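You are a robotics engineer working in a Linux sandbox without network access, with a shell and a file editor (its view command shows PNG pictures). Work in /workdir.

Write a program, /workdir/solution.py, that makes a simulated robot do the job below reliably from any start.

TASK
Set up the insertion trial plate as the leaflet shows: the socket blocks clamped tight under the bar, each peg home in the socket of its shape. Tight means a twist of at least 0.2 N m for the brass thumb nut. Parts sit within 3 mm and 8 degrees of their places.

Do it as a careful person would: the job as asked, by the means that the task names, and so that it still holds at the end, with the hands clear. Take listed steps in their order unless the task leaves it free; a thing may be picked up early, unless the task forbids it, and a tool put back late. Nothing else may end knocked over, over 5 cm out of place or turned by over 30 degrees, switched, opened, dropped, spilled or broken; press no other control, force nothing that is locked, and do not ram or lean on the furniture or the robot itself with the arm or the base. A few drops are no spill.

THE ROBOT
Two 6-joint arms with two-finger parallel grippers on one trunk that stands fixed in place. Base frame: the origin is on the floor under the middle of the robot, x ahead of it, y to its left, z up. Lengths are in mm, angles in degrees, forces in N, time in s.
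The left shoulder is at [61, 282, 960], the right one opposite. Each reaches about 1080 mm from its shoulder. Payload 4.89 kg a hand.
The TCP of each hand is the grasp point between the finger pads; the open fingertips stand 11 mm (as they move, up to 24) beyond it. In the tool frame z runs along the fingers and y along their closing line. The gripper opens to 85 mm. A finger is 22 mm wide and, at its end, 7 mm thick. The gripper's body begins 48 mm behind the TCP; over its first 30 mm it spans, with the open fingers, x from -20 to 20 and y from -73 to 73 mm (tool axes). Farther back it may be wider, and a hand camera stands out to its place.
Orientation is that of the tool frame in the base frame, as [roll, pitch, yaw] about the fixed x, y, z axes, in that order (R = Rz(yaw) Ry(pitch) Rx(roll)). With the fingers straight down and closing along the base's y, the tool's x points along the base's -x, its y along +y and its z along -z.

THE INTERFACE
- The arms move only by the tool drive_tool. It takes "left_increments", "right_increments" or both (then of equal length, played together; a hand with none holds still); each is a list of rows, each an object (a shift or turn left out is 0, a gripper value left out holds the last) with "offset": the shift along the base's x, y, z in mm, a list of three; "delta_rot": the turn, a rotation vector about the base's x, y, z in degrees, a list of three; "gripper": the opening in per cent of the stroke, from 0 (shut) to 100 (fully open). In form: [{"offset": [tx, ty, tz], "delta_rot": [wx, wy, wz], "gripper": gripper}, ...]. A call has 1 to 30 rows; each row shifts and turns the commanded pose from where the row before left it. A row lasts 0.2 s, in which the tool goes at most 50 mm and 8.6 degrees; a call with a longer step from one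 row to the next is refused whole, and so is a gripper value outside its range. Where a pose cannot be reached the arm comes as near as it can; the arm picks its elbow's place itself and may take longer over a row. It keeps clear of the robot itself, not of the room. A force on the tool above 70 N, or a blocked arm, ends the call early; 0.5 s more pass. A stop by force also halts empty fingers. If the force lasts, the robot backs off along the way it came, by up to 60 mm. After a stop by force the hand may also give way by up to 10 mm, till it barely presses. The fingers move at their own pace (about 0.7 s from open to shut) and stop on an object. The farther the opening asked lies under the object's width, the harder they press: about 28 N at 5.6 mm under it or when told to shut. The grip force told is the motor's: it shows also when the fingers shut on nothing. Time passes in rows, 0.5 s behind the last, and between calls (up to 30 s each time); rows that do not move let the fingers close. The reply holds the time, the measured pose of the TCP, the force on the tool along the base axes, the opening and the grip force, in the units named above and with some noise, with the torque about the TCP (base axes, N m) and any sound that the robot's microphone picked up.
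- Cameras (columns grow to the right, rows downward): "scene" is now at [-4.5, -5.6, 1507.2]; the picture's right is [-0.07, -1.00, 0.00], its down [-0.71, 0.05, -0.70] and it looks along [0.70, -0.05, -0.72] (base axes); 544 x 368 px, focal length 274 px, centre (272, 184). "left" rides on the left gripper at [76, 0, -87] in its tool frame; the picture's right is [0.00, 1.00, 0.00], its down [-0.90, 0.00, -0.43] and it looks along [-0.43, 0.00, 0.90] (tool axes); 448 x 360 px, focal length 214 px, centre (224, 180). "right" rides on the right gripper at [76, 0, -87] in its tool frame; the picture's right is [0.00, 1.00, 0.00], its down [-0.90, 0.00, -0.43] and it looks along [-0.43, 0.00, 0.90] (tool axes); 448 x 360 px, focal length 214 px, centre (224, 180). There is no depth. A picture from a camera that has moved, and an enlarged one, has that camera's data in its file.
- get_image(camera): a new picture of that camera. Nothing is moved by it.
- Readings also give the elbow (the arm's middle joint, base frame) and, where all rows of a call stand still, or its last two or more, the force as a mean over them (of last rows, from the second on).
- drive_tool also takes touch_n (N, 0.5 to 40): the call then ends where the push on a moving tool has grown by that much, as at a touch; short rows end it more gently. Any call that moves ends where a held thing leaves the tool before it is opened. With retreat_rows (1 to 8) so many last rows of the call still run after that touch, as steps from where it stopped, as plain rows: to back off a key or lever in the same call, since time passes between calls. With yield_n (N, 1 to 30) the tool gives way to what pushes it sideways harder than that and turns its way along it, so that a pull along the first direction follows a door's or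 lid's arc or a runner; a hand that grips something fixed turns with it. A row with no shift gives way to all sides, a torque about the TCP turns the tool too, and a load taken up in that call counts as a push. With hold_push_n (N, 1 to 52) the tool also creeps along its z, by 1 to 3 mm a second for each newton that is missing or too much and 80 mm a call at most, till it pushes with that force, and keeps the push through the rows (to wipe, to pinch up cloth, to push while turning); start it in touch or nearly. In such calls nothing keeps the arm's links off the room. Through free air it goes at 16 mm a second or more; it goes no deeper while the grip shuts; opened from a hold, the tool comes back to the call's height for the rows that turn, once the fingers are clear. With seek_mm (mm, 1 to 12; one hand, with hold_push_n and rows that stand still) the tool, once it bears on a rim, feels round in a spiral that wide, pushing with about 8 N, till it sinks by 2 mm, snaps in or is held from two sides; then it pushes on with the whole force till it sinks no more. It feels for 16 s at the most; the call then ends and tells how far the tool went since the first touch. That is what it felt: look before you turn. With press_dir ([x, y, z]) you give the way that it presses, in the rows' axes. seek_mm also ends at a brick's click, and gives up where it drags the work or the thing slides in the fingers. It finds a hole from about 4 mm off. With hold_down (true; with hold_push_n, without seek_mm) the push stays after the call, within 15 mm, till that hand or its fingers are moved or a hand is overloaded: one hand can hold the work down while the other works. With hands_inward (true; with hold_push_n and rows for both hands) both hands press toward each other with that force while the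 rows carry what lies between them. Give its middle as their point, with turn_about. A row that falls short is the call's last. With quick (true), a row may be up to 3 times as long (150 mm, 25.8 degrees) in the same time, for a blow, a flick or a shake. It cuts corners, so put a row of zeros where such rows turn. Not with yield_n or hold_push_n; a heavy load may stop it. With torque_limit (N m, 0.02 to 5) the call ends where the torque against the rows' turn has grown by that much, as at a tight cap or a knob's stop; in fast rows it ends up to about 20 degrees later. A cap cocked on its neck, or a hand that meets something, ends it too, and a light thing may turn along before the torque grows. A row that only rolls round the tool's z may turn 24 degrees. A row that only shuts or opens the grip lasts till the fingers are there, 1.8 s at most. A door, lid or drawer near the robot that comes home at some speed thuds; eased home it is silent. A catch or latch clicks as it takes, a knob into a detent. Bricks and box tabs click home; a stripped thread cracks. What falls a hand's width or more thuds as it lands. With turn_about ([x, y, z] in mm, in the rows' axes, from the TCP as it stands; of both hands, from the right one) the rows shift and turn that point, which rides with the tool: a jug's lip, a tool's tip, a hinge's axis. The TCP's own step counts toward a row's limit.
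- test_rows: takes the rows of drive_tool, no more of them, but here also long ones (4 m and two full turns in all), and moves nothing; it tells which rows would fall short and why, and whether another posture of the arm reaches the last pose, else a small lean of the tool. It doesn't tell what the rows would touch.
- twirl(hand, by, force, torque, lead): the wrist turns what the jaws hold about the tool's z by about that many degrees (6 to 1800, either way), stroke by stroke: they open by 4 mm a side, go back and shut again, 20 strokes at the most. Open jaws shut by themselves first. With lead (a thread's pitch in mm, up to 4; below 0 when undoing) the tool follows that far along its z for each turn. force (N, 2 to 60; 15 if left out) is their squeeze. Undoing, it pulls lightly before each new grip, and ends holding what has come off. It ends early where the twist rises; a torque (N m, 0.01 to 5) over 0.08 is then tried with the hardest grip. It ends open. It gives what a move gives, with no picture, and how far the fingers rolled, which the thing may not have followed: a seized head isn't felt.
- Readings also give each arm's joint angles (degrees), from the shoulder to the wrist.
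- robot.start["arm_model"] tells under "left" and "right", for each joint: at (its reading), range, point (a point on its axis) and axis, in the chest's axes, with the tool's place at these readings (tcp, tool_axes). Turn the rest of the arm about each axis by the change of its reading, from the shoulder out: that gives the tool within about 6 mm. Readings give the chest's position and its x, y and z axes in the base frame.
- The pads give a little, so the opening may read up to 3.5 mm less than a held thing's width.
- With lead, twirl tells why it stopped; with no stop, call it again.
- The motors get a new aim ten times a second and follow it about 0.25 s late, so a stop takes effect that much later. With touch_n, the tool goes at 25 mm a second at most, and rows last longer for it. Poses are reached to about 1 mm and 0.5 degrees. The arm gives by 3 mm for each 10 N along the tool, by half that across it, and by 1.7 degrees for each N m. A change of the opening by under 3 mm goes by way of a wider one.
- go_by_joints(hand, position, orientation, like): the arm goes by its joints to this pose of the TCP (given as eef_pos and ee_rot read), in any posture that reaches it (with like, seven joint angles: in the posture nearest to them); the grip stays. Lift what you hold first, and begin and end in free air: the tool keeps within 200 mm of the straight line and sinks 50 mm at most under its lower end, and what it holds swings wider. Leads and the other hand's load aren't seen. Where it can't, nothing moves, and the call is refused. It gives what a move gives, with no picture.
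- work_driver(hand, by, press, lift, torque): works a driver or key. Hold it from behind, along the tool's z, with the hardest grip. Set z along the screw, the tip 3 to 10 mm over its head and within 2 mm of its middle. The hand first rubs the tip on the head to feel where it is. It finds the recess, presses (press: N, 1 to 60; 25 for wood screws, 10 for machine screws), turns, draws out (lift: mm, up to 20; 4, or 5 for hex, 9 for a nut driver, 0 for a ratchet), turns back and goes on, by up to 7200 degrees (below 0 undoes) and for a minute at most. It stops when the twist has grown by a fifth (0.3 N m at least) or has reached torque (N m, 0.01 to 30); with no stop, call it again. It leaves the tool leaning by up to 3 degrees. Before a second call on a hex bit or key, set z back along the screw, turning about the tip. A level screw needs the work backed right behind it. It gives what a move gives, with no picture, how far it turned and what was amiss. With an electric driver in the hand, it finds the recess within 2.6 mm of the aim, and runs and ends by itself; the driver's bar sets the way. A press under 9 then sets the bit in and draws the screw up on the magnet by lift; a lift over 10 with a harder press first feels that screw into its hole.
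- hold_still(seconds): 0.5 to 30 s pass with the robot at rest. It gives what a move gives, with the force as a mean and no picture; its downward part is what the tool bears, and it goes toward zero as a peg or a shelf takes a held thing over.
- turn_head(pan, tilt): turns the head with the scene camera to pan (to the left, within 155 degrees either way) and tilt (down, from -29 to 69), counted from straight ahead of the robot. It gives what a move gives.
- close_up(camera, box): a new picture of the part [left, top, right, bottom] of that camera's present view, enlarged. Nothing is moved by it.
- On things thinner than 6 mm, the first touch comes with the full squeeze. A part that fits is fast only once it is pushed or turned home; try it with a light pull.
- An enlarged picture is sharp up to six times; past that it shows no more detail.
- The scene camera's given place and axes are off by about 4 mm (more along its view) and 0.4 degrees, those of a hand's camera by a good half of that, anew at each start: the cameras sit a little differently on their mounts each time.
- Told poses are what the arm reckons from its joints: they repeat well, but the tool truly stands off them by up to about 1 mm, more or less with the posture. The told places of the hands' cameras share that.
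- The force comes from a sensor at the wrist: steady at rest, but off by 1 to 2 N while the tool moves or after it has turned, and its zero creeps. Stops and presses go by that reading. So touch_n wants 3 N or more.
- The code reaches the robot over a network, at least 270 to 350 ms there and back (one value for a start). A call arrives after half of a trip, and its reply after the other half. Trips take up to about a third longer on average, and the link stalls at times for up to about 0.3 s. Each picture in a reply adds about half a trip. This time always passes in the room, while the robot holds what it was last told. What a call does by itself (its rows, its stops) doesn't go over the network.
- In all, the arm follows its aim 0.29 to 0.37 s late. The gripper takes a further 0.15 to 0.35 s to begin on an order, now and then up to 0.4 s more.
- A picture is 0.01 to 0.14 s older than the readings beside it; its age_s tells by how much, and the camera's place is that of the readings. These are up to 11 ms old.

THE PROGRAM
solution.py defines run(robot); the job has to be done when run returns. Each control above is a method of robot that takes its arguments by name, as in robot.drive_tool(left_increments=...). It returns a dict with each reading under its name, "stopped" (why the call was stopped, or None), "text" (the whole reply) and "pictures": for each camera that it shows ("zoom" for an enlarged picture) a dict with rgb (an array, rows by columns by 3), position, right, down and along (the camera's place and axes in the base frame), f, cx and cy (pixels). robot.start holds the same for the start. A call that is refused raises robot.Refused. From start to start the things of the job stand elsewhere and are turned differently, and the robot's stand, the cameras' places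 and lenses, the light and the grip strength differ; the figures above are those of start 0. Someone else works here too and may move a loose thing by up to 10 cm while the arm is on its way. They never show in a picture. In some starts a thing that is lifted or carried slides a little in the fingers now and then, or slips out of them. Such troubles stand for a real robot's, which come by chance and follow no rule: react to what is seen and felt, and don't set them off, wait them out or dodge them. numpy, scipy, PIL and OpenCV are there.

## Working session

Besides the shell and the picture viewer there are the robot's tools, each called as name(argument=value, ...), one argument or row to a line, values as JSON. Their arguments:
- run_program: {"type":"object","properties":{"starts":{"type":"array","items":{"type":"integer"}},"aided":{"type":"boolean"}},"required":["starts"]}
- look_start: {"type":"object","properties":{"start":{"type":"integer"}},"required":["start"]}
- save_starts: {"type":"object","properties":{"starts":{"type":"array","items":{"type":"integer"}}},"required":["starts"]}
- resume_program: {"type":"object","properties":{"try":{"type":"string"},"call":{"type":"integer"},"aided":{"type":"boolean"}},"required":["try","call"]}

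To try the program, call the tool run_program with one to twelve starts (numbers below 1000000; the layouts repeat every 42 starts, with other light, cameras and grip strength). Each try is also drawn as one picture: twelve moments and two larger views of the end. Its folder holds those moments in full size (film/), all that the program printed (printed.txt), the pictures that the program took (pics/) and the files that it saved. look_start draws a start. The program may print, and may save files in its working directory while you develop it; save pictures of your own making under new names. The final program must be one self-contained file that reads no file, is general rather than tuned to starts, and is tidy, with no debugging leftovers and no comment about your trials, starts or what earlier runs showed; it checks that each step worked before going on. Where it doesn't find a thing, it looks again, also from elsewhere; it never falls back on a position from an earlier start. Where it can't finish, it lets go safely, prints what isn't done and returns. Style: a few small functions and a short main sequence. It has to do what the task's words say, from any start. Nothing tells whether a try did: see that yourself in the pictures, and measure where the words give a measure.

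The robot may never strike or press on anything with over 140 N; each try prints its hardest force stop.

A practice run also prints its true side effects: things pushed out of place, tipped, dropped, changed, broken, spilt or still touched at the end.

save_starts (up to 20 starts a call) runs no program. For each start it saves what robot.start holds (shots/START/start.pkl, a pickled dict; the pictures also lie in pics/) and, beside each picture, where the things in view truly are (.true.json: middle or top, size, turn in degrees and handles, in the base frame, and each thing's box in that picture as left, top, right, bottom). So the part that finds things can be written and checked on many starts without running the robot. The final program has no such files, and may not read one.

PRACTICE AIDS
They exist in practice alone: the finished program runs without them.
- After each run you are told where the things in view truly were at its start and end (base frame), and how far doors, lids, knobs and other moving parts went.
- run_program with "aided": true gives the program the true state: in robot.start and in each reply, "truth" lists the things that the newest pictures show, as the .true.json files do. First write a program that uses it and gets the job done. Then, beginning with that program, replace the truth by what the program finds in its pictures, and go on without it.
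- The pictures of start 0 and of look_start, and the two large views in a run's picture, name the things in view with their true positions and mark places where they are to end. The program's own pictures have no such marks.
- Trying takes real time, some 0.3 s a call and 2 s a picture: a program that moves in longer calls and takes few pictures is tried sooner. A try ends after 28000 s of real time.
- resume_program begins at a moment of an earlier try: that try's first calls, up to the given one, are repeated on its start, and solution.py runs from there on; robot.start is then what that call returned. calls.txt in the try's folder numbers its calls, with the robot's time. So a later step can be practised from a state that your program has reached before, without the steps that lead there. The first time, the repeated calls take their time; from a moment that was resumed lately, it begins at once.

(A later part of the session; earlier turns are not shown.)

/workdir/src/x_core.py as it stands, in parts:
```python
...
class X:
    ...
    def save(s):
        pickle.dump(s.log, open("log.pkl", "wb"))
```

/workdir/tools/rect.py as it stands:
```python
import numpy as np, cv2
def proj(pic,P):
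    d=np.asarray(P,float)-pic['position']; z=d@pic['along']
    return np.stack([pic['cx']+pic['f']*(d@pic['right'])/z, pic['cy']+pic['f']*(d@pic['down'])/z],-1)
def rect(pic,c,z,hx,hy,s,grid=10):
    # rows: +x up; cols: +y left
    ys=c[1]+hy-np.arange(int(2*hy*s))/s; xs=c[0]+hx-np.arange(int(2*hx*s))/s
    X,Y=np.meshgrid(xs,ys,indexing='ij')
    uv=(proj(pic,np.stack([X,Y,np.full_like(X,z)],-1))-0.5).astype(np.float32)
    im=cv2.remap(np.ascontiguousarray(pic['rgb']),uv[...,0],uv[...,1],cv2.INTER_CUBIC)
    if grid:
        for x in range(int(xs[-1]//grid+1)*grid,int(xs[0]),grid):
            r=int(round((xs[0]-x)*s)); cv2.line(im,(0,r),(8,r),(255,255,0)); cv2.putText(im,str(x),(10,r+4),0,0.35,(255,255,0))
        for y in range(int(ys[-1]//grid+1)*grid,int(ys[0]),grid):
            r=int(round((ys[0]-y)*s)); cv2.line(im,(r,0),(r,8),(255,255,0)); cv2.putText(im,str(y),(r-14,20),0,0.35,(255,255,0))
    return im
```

View /workdir/pics/a.png

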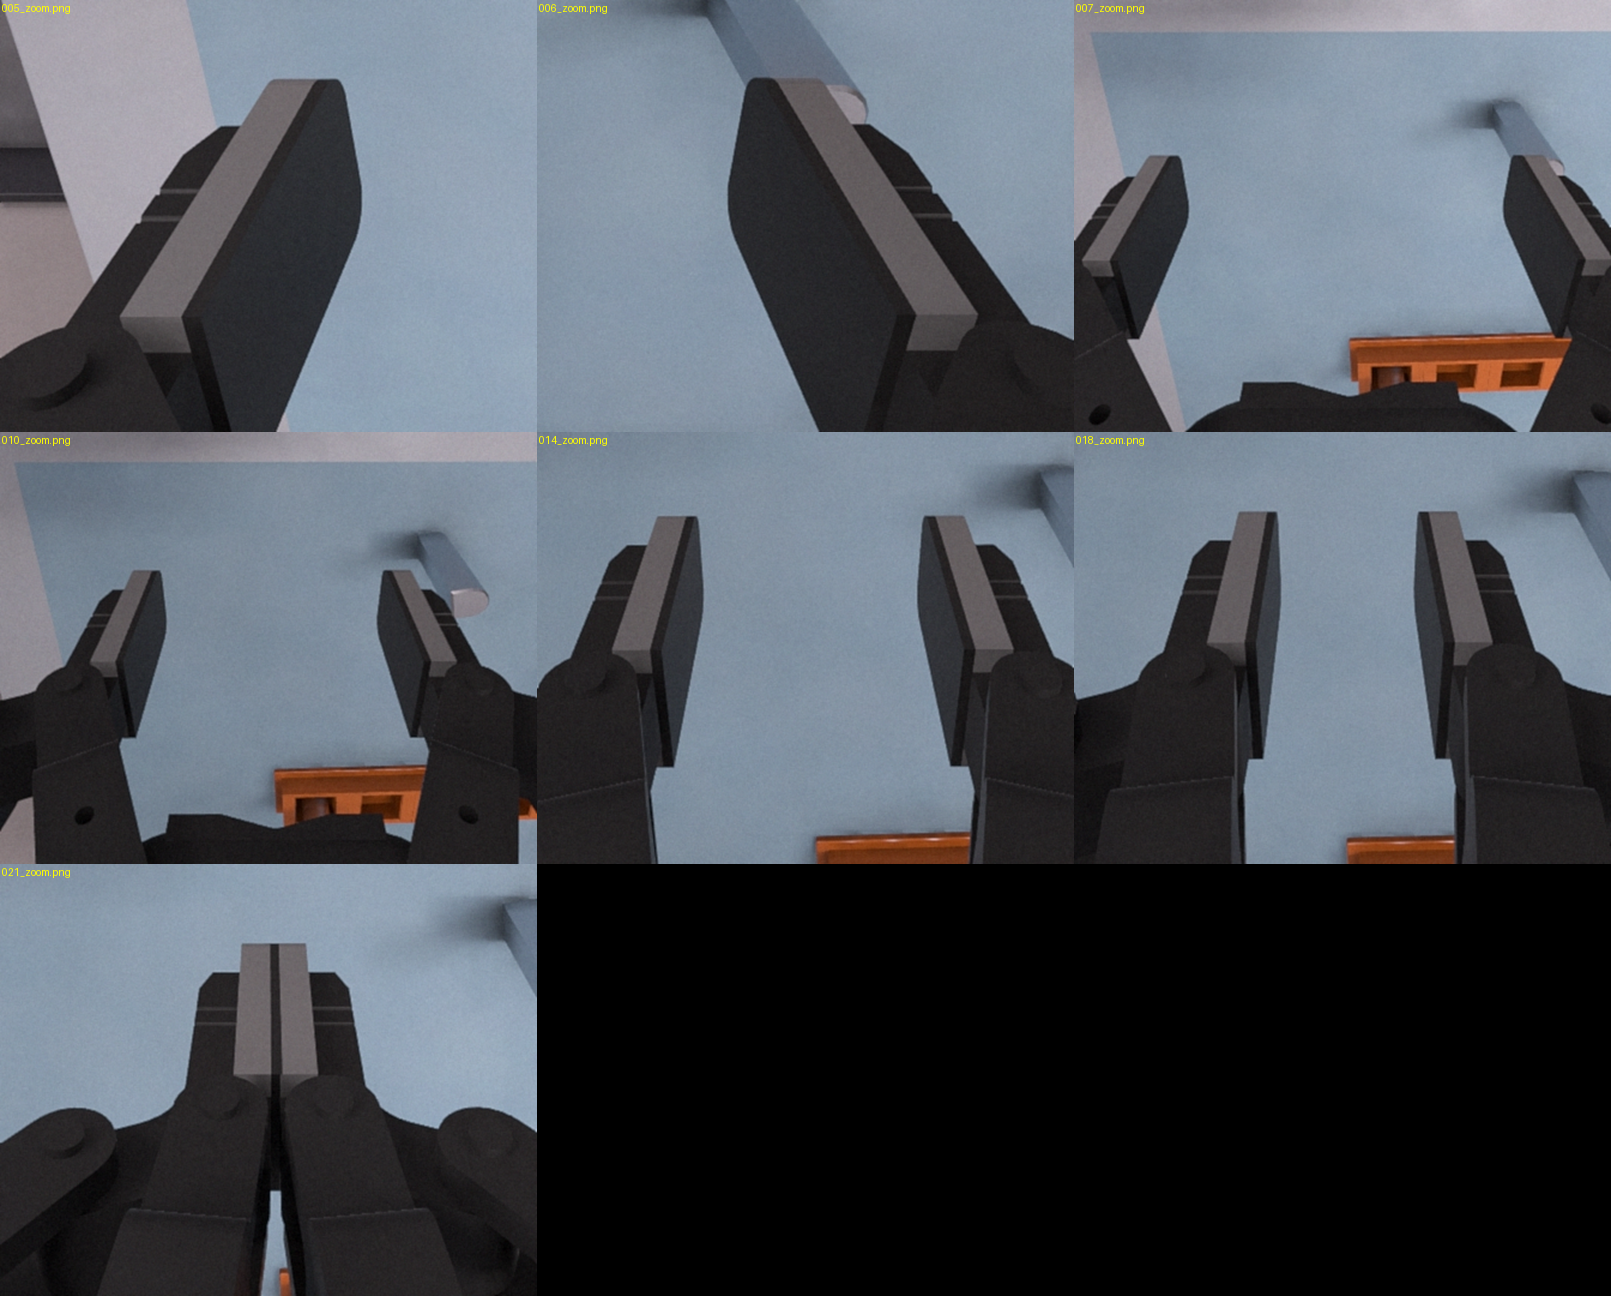

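```bash
cd /workdir; cat > tools/ba.py <<'EOF'
import numpy as np, cv2, pickle
from scipy.optimize import least_squares
from scipy.spatial.transform import Rotation as Rot
from PIL import Image
np.set_printoptions(precision=3,suppress=True,linewidth=160)
MA=np.array([[0,1,0],[-.9026,0,-.4305],[-.4305,0,.9026]]); MA[1]/=np.linalg.norm(MA[1]); MA[2]/=np.linalg.norm(MA[2])
MP=np.array([76.2,0,-86.9])
def cam(pic,m):
    A=np.array([pic['right'],pic['down'],pic['along']]); U,_,V=np.linalg.svd(A); A=U@V
    Rt=A.T@MA
    return pic['position']+Rt@m[:3], MA@Rot.from_rotvec(m[3:6],degrees=True).as_matrix().T@Rt.T
def proj(pic,m,P):
    c,A=cam(pic,m); q=(P-c)@A.T
    return np.stack([pic['cx']-.5+pic['f']*q[:,0]/q[:,2],pic['cy']-.5+pic['f']*q[:,1]/q[:,2]],-1)
def seg(a,b,n=12,trim=.08):
    a=np.array(a,float);b=np.array(b,float);t=np.linspace(trim,1-trim,n)[:,None]
    return np.hstack([a+(b-a)*t,np.tile((b-a)/np.linalg.norm(b-a),(n,1))])
def loop(pts,z,n=12,trim=.08): return np.vstack([seg([*pts[i-1],z],[*pts[i],z],n,trim) for i in range(len(pts))])
def circ(c,r,z,n=16):
    a=np.arange(n)*2*np.pi/n
    return np.stack([c[0]+r*np.cos(a),c[1]+r*np.sin(a),0*a+z,-np.sin(a),np.cos(a),0*a],1)
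def search(img,uv,nr,reach,thr=4):
    s=np.arange(-reach-1,reach+1.01,.5); tn=nr[:,::-1]*[1,-1]
    pr=0
    for t in (-1,0,1):
        q=(uv[:,None]+nr[:,None]*s[None,:,None]+tn[:,None]*t).astype(np.float32)
        pr=pr+cv2.remap(img,q[...,0],q[...,1],cv2.INTER_LINEAR)/3
    g=np.linalg.norm(pr[:,2:]-pr[:,:-2],axis=-1); s=s[1:-1]
    pk=(g[:,1:-1]>=g[:,2:])&(g[:,1:-1]>g[:,:-2])
    sc=np.where(pk,np.minimum(g[:,1:-1],25)*np.exp(-.5*(s[1:-1]/reach*1.3)**2),0); k=sc.argmax(1)+1; i=np.arange(len(k))
    a,b,c=g[i,k-1],g[i,k],g[i,k+1]
    return s[k]+.25*(a-c)/np.minimum(a-2*b+c,-1e-6), (b>thr)&(sc.max(1)>0)
def fit(pics,model,p0,free,reaches,draw=None,prior={}):
    """model(p,i)->samples; p['m*'] mount"""
    p=dict(p0); mk=['mx','my','mz','ma','mb','mc']
    imgs=[cv2.GaussianBlur(q['rgb'].astype(np.float32),(0,0),.7) for q in pics]
    for reach in reaches:
        obs=[]
        for i,pic in enumerate(pics):
            m=np.array([p[k] for k in mk]); S=model(p,i); uv=proj(pic,m,S[:,:3]); d=proj(pic,m,S[:,:3]+.1*S[:,3:])-uv
            nr=d[:,::-1]*[1,-1]/np.linalg.norm(d,axis=1,keepdims=True)
            sc=pic['f']/np.linalg.norm(S[:,:3]-pic['position'],axis=1).mean()
            h,w=pic['rgb'].shape[:2]
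            o,ok=search(imgs[i],uv,nr,max(1.5,reach*sc)); ok&=(uv[:,0]>3)&(uv[:,0]<w-4)&(uv[:,1]>3)&(uv[:,1]<h-4)
            obs.append((uv+nr*o[:,None],nr,ok,sc))
        def res(v,split=False):
            q=dict(p);q.update(zip(free,v)); m=np.array([q[k] for k in mk])
            r=[(((proj(pic,m,model(q,i)[:,:3])-t)*nr).sum(1)/sc)[ok] for i,(pic,(t,nr,ok,sc)) in enumerate(zip(pics,obs))]
            return r if split else np.concatenate(r+[np.array([(q[k]-p0[k])/s*.1 for k,s in prior.items()])])
        s=least_squares(res,[p[k] for k in free],loss='cauchy',f_scale=max(.1,reach/4),diff_step=None,x_scale=1.0,max_nfev=25)
        p.update(zip(free,s.x))
    print('med res mm',np.array([np.median(abs(r)) for r in res(s.x,True)]))
    print({k:round(float(p[k]),2) for k in free})
    if draw:
        ims=[]
        for i,pic in enumerate(pics):
            im=cv2.resize(pic['rgb'],None,fx=2,fy=2,interpolation=cv2.INTER_CUBIC); uv=proj(pic,np.array([p[k] for k in mk]),model(p,i)[:,:3])
            for u,v in uv*2+.5:
                if 0<u<2000 and 0<v<2000: cv2.circle(im,(int(u*8),int(v*8)),8,(0,255,0),-1,cv2.LINE_AA,3)
            ims.append(im)
        draw.extend(ims)
    return p
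def sheet(ims,cols,out,scale=1):
    ims=[i for i in ims if i is not None]
    while len(ims)%cols: ims.append(ims[0]*0)
    m=np.vstack([np.hstack(ims[i:i+cols]) for i in range(0,len(ims),cols)])
    Image.fromarray(cv2.resize(m,None,fx=scale,fy=scale,interpolation=cv2.INTER_AREA)).save(out)
def place(S,x,y,z,yaw):
    R=Rot.from_euler('z',yaw,degrees=True).as_matrix(); return np.hstack([S[:,:3]@R.T+[x,y,z],S[:,3:]@R.T])
EOF
cat > tools/ba1.py <<'EOF'
import sys;sys.path.insert(0,'tools')
from ba import *
L7=pickle.load(open('runs/007_start0/log.pkl','rb'));L6=pickle.load(open('runs/006_start0/log.pkl','rb'))
pics=[l['pic'] for l in L7 if l['tag'] in('cal','calfull')]+[L6[i]['pic'] for i in (1,4,7,9,10)]
def model(p,i):
    a,b=p['w']/2,p['l']/2
    S=[loop([(-a,-b),(a,-b),(a,b),(-a,b)],0,30,.03)]
    for s in(-1,1):
        for x in (p['s1'],p['s2']): S.append(circ((x,s*p['sy']),p['sr'],0,12))
    return place(np.vstack(S),p['x'],p['y'],p['z'],p['yaw'])
p=dict(mx=0,my=0,mz=0,ma=0,mb=0,mc=0,x=837,y=-101,z=752,yaw=0,w=96,l=320,s1=0,s2=-34,sy=145,sr=3.9)
p=fit(pics,model,p,['mx','my','mz','x','y','z','l'],[5,4,3,2])
D=[None]
p=fit(pics,model,p,list(p),[2,1.5,1,.7,.5],D)
pickle.dump(p,open('pics/p0.pkl','wb'))
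sheet([D[k] for k in (1,9,13,17)],2,'pics/a.png',.8)
EOF
time python3 tools/ba1.py
```

```text
med res mm [0.223 0.17  0.35  0.905 0.284 0.388 0.156 0.217 0.438 0.244 0.237 0.461 0.224 0.213 0.218 0.322 0.141 0.198 0.67  0.713 0.611 0.801 0.397]
{'mx': 1.84, 'my': -0.78, 'mz': -2.4, 'x': 836.8, 'y': -101.16, 'z': 753.42, 'l': 321.21}
med res mm [0.063 0.203 0.08  0.272 0.255 0.234 0.061 0.133 0.175 0.118 0.125 0.159 0.165 0.134 0.097 0.185 0.046 0.129 0.198 0.089 0.206 0.064 0.062]
{'mx': 3.57, 'my': -1.15, 'mz': -4.82, 'ma': -0.07, 'mb': -0.17, 'mc': -0.02, 'x': 836.98, 'y': -100.73, 'z': 753.08, 'yaw': -0.02, 'w': 98.11, 'l': 323.66, 's1': -0.94, 's2': -34.96, 'sy': 145.85, 'sr': 3.97}
real	0m19.533s
user	0m23.252s
sys	0m2.207s
```

View /workdir/pics/a.png

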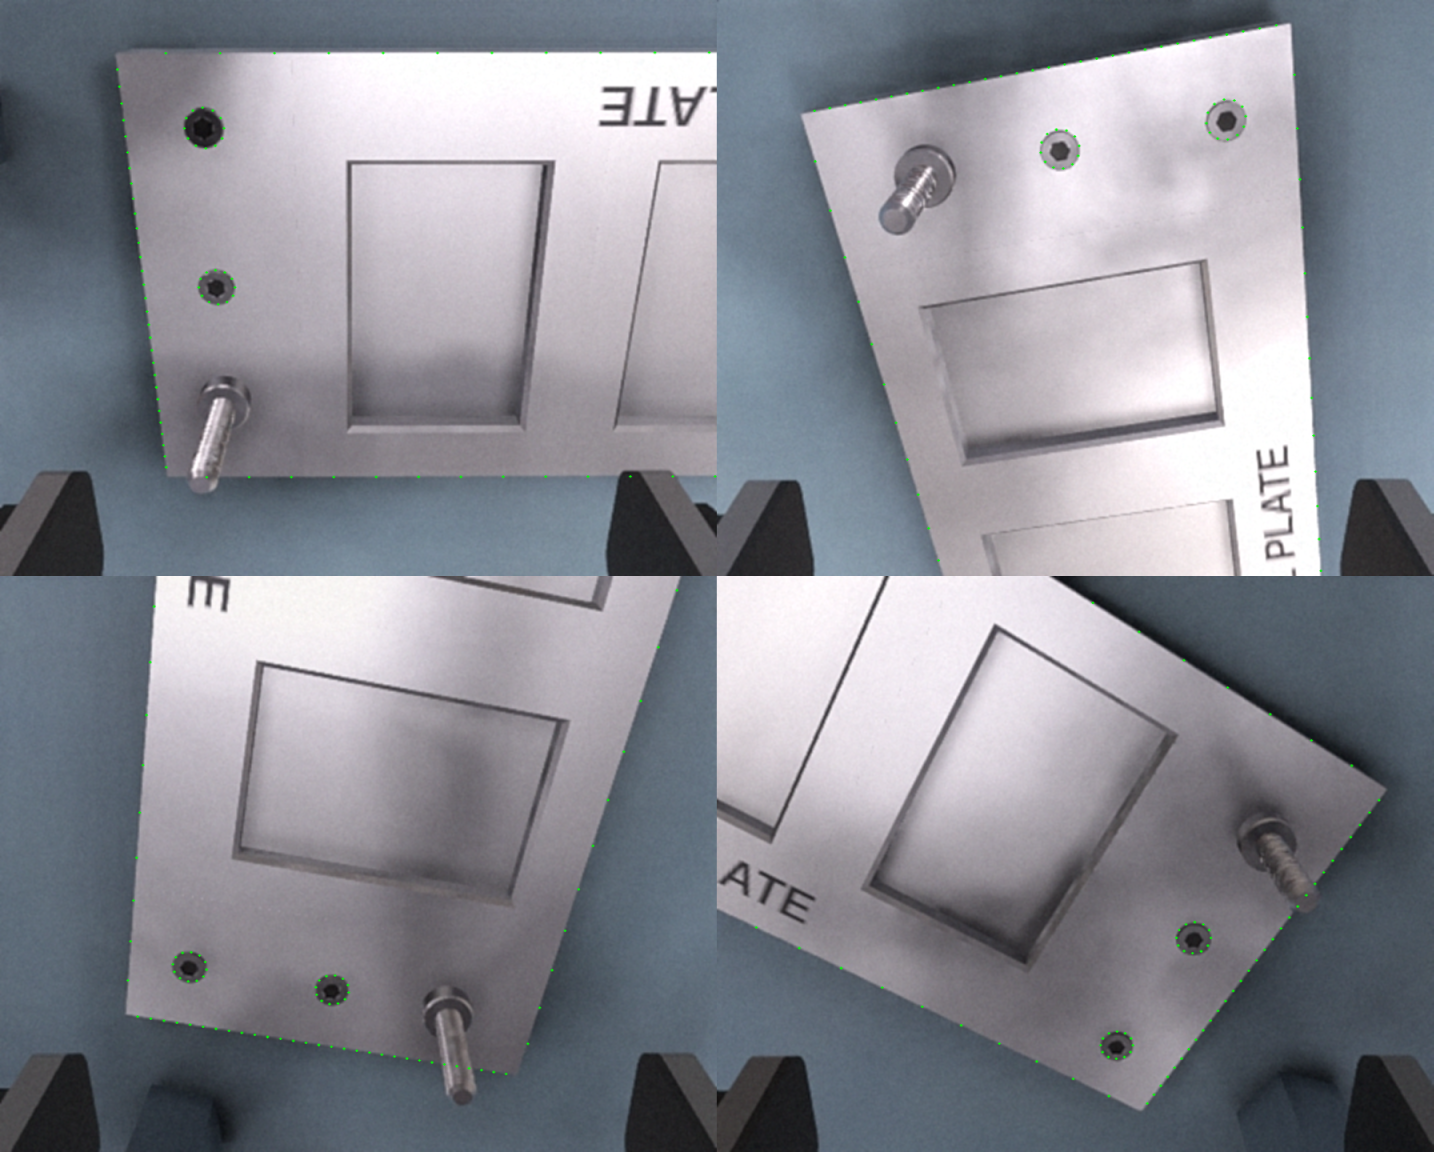

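```bash
cd /workdir; cat > tools/ba2.py <<'EOF'
import sys;sys.path.insert(0,'tools')
import ba
from ba import *
L7=pickle.load(open('runs/007_start0/log.pkl','rb'));L6=pickle.load(open('runs/006_start0/log.pkl','rb'))
p=pickle.load(open('pics/p0.pkl','rb'))
def outline(p):
    a,b=49,162
    S=[loop([(-a,-b),(a,-b),(a,b),(-a,b)],0,30,.03)]
    for s in(-1,1):
        for x in (-1,-35): S.append(circ((x,s*146),4,0,12))
    return np.vstack(S)
# distortion check on full views: per-view free pose
pics=[l['pic'] for l in L7 if l['tag'] in('calfull',)]
p0=ba.proj
for k1 in (-.01,0,.01):
    def pj(pic,m,P):
        uv=p0(pic,m,P); c=np.array([pic['cx']-.5,pic['cy']-.5]); q=(uv-c)/pic['f']; return c+pic['f']*q*(1+k1*(q**2).sum(1,keepdims=True))
    ba.proj=pj; print(k1)
    for i in (0,3,4):
        fit([pics[i]],lambda p,i:place(outline(p),p['x'],p['y'],p['z'],p['yaw']),p,['mx','my','mz','ma','mb','mc'],[1.5,1,1])
ba.proj=p0
pics=[l['pic'] for l in L7 if l['tag'] in('cal',)]
# refine each view's own camera on the outline, then measure
import copy
fixed=[]
for pic in pics+[L6[i]['pic'] for i in (1,4,7)]:
    q=fit([pic],lambda p,i:place(outline(p),p['x'],p['y'],p['z'],p['yaw']),p,['mx','my','mz','mc'],[1,.6,.4])
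    c,A=cam(pic,np.array([q[k] for k in ['mx','my','mz','ma','mb','mc']])); d=dict(pic); d.update(position=c,right=A[0],down=A[1],along=A[2]); fixed.append(d)
pickle.dump(fixed,open('pics/fixed.pkl','wb'))
p.update(mx=0,my=0,mz=0,ma=0,mb=0,mc=0)
def model(p,i):
    S=[]
    for y in (-p['py'],-p['py']/3):
        a,b=p['pl']/2,p['pw']/2
        S.append(loop([(p['px']-a,y-b),(p['px']+a,y-b),(p['px']+a,y+b),(p['px']-a,y+b)],0))
    return place(np.vstack(S),p['x'],p['y'],p['z'],p['yaw'])
p.update(px=3.8,py=96,pl=65,pw=43)
fit(fixed,model,p,['px','py','pl','pw'],[.8,.5,.4])
def model(p,i):
    c=fixed[i]['position']-[p['x']+p['tx'],p['y']+p['ty'],0]; n=np.array([-c[1],c[0],0])/np.hypot(c[0],c[1])
    o=np.array([p['tx'],p['ty'],0])
    S=[circ(o,p['tr'],p['th'],16),circ(o,p['cr'],p['ch'],24)]+[seg(o+s*n*p['rr']+[0,0,9],o+s*n*p['rr']+[0,0,p['th']-4]) for s in(-1,1)]
    return place(np.vstack(S),p['x'],p['y'],p['z'],p['yaw'])
p.update(tx=26,ty=-146,tr=1.9,th=36,cr=5.8,ch=4.5,rr=3)
D=[]
p=fit(fixed,model,p,['tx','ty','th'],[1.5,1])
p=fit(fixed,model,p,['tx','ty','tr','th','cr','ch','rr'],[1,.8,.5,.4],D)
def crop(i):
    uv=proj(fixed[i],np.zeros(6),np.array([[p['x']+26,p['y']-146,p['z']+18]]))[0]*2; u,v=int(uv[0]),int(uv[1])
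    return np.pad(D[i],((150,150),(150,150),(0,0)))[v:v+300,u:u+300]
sheet([crop(i) for i in range(12)],4,'pics/a.png',1.2)
EOF
time python3 tools/ba2.py
```

```text
-0.01
med res mm [0.144]
{'mx': 2.61, 'my': 0.66, 'mz': -5.53, 'ma': 0.44, 'mb': 0.15, 'mc': 0.21}
med res mm [0.108]
{'mx': 3.04, 'my': -0.38, 'mz': -4.01, 'ma': 0.24, 'mb': -0.09, 'mc': 0.14}
med res mm [0.084]
{'mx': 3.07, 'my': -0.95, 'mz': -4.67, 'ma': -0.03, 'mb': 0.0, 'mc': -0.0}
0
med res mm [0.084]
{'mx': 4.05, 'my': -0.84, 'mz': -4.53, 'ma': 0.06, 'mb': -0.38, 'mc': 0.0}
med res mm [0.077]
{'mx': 3.75, 'my': -0.97, 'mz': -3.68, 'ma': 0.11, 'mb': -0.31, 'mc': 0.05}
med res mm [0.08]
{'mx': 3.68, 'my': -1.27, 'mz': -4.61, 'ma': -0.12, 'mb': -0.18, 'mc': -0.02}
0.01
med res mm [0.087]
{'mx': 4.37, 'my': -1.55, 'mz': -4.97, 'ma': -0.17, 'mb': -0.4, 'mc': -0.09}
med res mm [0.076]
{'mx': 4.47, 'my': -1.73, 'mz': -2.92, 'ma': -0.04, 'mb': -0.59, 'mc': -0.06}
med res mm [0.089]
{'mx': 4.17, 'my': -1.32, 'mz': -4.62, 'ma': -0.14, 'mb': -0.32, 'mc': -0.03}
med res mm [0.05]
{'mx': 3.5, 'my': -1.29, 'mz': -4.81, 'mc': -0.03}
med res mm [0.051]
{'mx': 3.48, 'my': -1.32, 'mz': -4.58, 'mc': 0.01}
med res mm [0.056]
{'mx': 3.54, 'my': -1.02, 'mz': -4.76, 'mc': 0.03}
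med res mm [0.034]
{'mx': 3.55, 'my': -1.43, 'mz': -4.6, 'mc': -0.03}
med res mm [0.04]
{'mx': 3.86, 'my': -1.08, 'mz': -4.85, 'mc': -0.0}
med res mm [0.028]
{'mx': 3.84, 'my': -1.13, 'mz': -4.64, 'mc': -0.0}
med res mm [0.04]
{'mx': 3.48, 'my': -1.13, 'mz': -5.14, 'mc': -0.01}
med res mm [0.045]
{'mx': 3.34, 'my': -1.34, 'mz': -4.67, 'mc': -0.05}
med res mm [0.03]
{'mx': 3.5, 'my': -0.98, 'mz': -4.77, 'mc': -0.01}
med res mm [0.046]
{'mx': 3.47, 'my': -1.46, 'mz': -4.37, 'mc': -0.01}
med res mm [0.059]
{'mx': 3.73, 'my': -1.27, 'mz': -4.89, 'mc': 0.0}
med res mm [0.069]
{'mx': 3.7, 'my': -1.27, 'mz': -4.91, 'mc': -0.01}
med res mm [0.113 0.051 0.068 0.074 0.052 0.043 0.037 0.061 0.083 0.174 0.042 0.102]
{'px': 4.0, 'py': 96.08, 'pl': 64.84, 'pw': 42.89}
med res mm [0.343 0.152 0.21  0.159 0.166 0.172 0.097 0.158 0.163 0.107 0.113 0.124]
{'tx': 26.87, 'ty': -146.01, 'th': 34.98}
med res mm [0.133 0.151 0.136 0.116 0.053 0.112 0.061 0.076 0.102 0.059 0.073 0.074]
{'tx': 26.89, 'ty': -145.97, 'tr': 1.95, 'th': 34.96, 'cr': 6.03, 'ch': 4.37, 'rr': 3.01}Traceback (most recent call last):
  File "/workdir/tools/ba2.py", line 51, in <module>
    sheet([crop(i) for i in range(12)],4,'pics/a.png',1.2)
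           ~~~~^^^
  File "/workdir/tools/ba2.py", line 50, in crop
    return np.pad(D[i],((150,150),(150,150),(0,0)))[v:v+300,u:u+300]
                  ~^^^
IndexError: list index out of range

real	0m4.819s
user	0m4.684s
sys	0m0.327s
```

View /workdir/pics/a.png

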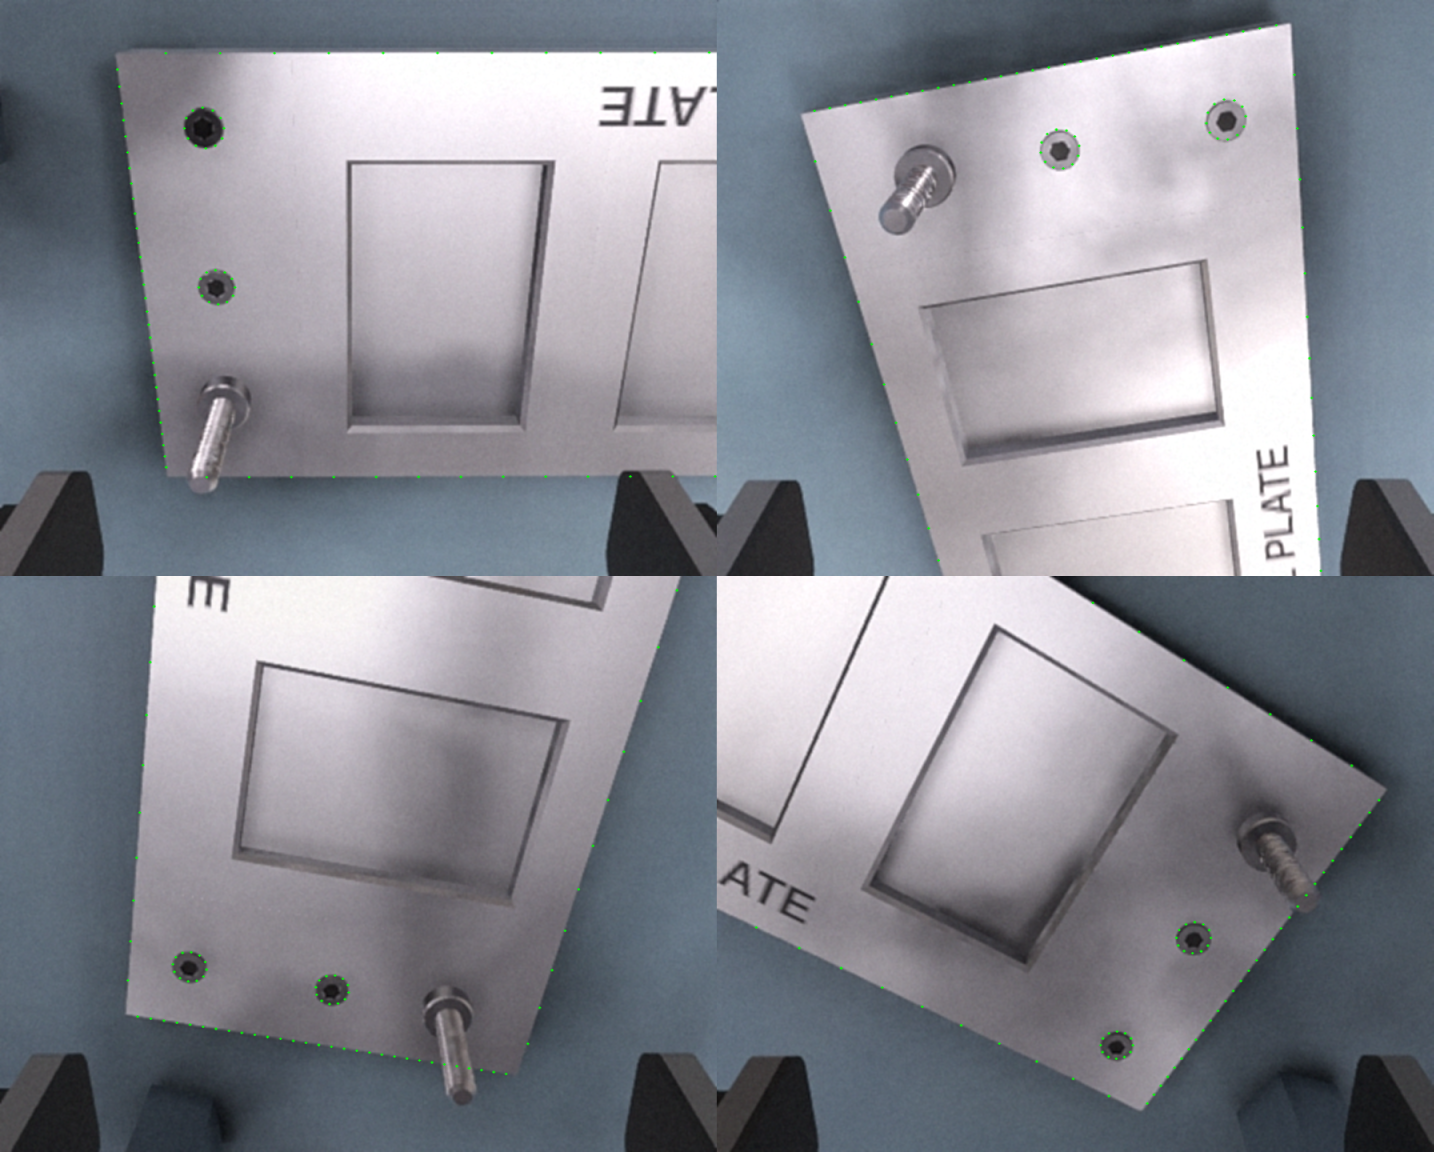

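```bash
cd /workdir; sed -i 's/    if draw:/    if draw is not None:/' tools/ba.py
cat > tools/ba3.py <<'EOF'
import sys;sys.path.insert(0,'tools')
from ba import *
L7=pickle.load(open('runs/007_start0/log.pkl','rb'));L6=pickle.load(open('runs/006_start0/log.pkl','rb'));L5=pickle.load(open('runs/005_start0/log.pkl','rb'))
M=dict(mx=3.57,my=-1.15,mz=-4.7,ma=-.07,mb=-.17,mc=-.02)
def toolpic(pic):
    d=dict(pic); d.update(position=MP,right=MA[0],down=MA[1],along=MA[2]); return d
def pads(p,i):
    S=[]
    for s in(-1,1):
        y0,y1=s*(p['o']/2+p['a'])+p['dy'],s*(p['o']/2+p['b'])+p['dy']
        S+=[seg([p['x'],y,p['z0']],[p['x'],y,p['z1']],20,.15) for y in(y0,y1)]+[seg([p['x'],y0,z],[p['x'],y1,z],8,.15) for z in(p['z0'],p['z1'])]
        S+=[seg([-p['x'],s*p['o']/2+p['c']*s+p['dy'],p['z0']],[-p['x'],s*p['o']/2+p['c']*s+p['dy'],p['z1']],20,.25)]
    return np.vstack(S)
D=[]
p=dict(M,o=85.1,a=1.3,b=7.3,x=11,z0=-26,z1=11,dy=0,c=0)
pics=[toolpic(l['pic']) for l in L7[:3]]
p=fit(pics,pads,p,['z0','z1','a','b','dy','c'],[2,1,.5,.3],D)
for l,dz in zip(L7[3:7],(8,11.5,13,13.5)):
    q=dict(p,o=l['opening'],z0=p['z0']+dz,z1=p['z1']+dz); print(l['opening'])
    fit([toolpic(l['pic'])],pads,q,['z0','z1','a','b','dy'],[2,1,.5,.3],D)
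sheet(D[:6],3,'pics/a.png',.6)
EOF
time python3 tools/ba3.py
```

```text
med res mm [0.035 0.019 0.035]
{'z0': -25.31, 'z1': 8.87, 'a': 1.91, 'b': 7.05, 'dy': -0.01, 'c': 0.38}
60.4
med res mm [0.032]
{'z0': -17.31, 'z1': 16.87, 'a': 1.64, 'b': 6.85, 'dy': -0.02}
40.3
med res mm [0.016]
{'z0': -13.67, 'z1': 20.39, 'a': 1.66, 'b': 6.81, 'dy': -0.05}
25.1
med res mm [0.022]
{'z0': -12.23, 'z1': 21.94, 'a': 1.72, 'b': 6.85, 'dy': -0.04}
0.0
med res mm [0.062]
{'z0': -12.17, 'z1': 21.94, 'a': 0.74, 'b': 5.75, 'dy': 0.01}
real	0m3.999s
user	0m3.385s
sys	0m0.596s
```

View /workdir/pics/a.png

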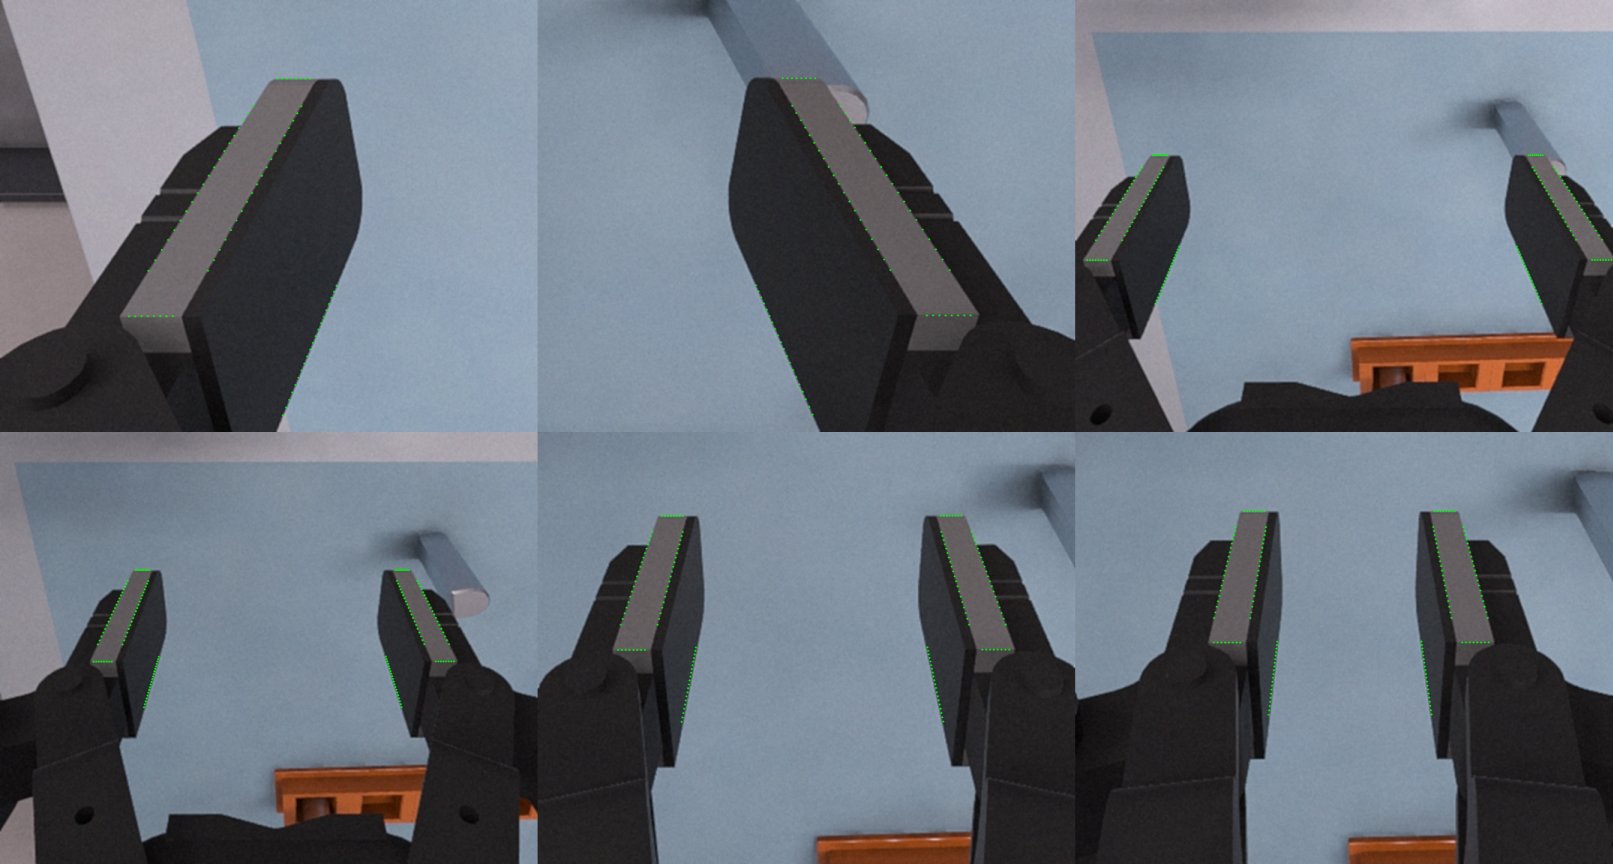

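```bash
cd /workdir; cat > tools/ba4.py <<'EOF'
import sys;sys.path.insert(0,'tools')
from ba import *
import ba
L7=pickle.load(open('runs/007_start0/log.pkl','rb'));L6=pickle.load(open('runs/006_start0/log.pkl','rb'));L5=pickle.load(open('runs/005_start0/log.pkl','rb'))
exec(open('tools/ba3.py').read().split('def toolpic')[1].split('D=[]')[0].join(['def toolpic','']))
M=dict(mx=3.57,my=-1.15,mz=-3.75,ma=-.07,mb=-.17,mc=-.02)
p=dict(M,o=85.1,a=1.6,b=6.8,x=11,z0=-24.3,z1=10,dy=0,c=0)
p=fit([toolpic(l['pic']) for l in L7[:3]],pads,p,['z0','z1','a','b','dy','c'],[1,.5,.3])
S0=pickle.load(open('shots/0/start.pkl','rb'))
q=dict(p,mx=0,my=0,mz=0,ma=0,mb=0,mc=0)
fit([toolpic(S0['pictures']['right'])],pads,q,['mx','my','mz'],[4,2,1,.5])
ML=fit([toolpic(S0['pictures']['left'])],pads,q,['mx','my','mz'],[4,2,1,.5]); ML={k:ML[k] for k in M}
import rect
def fixed(pic,M):
    c,A=cam(pic,np.array(list(M.values()))); d=dict(pic); d.update(position=c,right=A[0],down=A[1],along=A[2]); return d
def rr(pic,c,z,yaw,h,s):
    R=Rot.from_euler('z',yaw,degrees=True).as_matrix(); d=dict(pic)
    d.update(position=R.T@(pic['position']-[c[0],c[1],0]),right=R.T@pic['right'],down=R.T@pic['down'],along=R.T@pic['along'])
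    return rect.rect(d,[0,0],z,h,h,s,5)
T={l['tag']:l['pic'] for l in L5+L6}
ims=[rr(fixed(T['arch peg top'],M),[662,-461],799,11,17,12),rr(fixed(T['keystone peg top'],M),[805,-365],799,82,17,12),rr(fixed(T['diamond peg top'],M),[804,-299],799,139,17,12),rr(fixed(T['oval top'],M),[885,-524],803,-38,17,12),
rr(fixed(T['red'],ML),[674,239],774,-26,34,6),rr(fixed(T['green'],ML),[878,154],774,123,34,6),rr(fixed(T['purple'],ML),[940,255],774,-153,34,6),rr(fixed(T['brass thumb nut top'],M),[654,-332],755,0,17,12),
rr(fixed(T['bar end'],M),[700-146*np.cos(np.radians(81)),-123-146*np.sin(np.radians(81))],752,81,17,12),rr(fixed(T['bar handle'],M),[700,-123],780,81,34,6),rr(fixed(T['red'],ML),[674,239],752,-26,34,6),rr(fixed(T['green'],ML),[878,154],752,123,34,6)]
sheet(ims,4,'pics/a.png')
pickle.dump((M,ML),open('pics/M.pkl','wb'))
EOF
time python3 tools/ba4.py
```

```text
med res mm [0.034 0.018 0.035]
{'z0': -24.36, 'z1': 9.83, 'a': 1.91, 'b': 7.05, 'dy': -0.01, 'c': 0.38}
med res mm [0.072]
{'mx': 0.86, 'my': 0.7, 'mz': -1.46}
med res mm [0.151]
{'mx': -2.04, 'my': -0.27, 'mz': 6.26}
real	0m4.581s
user	0m3.230s
sys	0m1.589s
```

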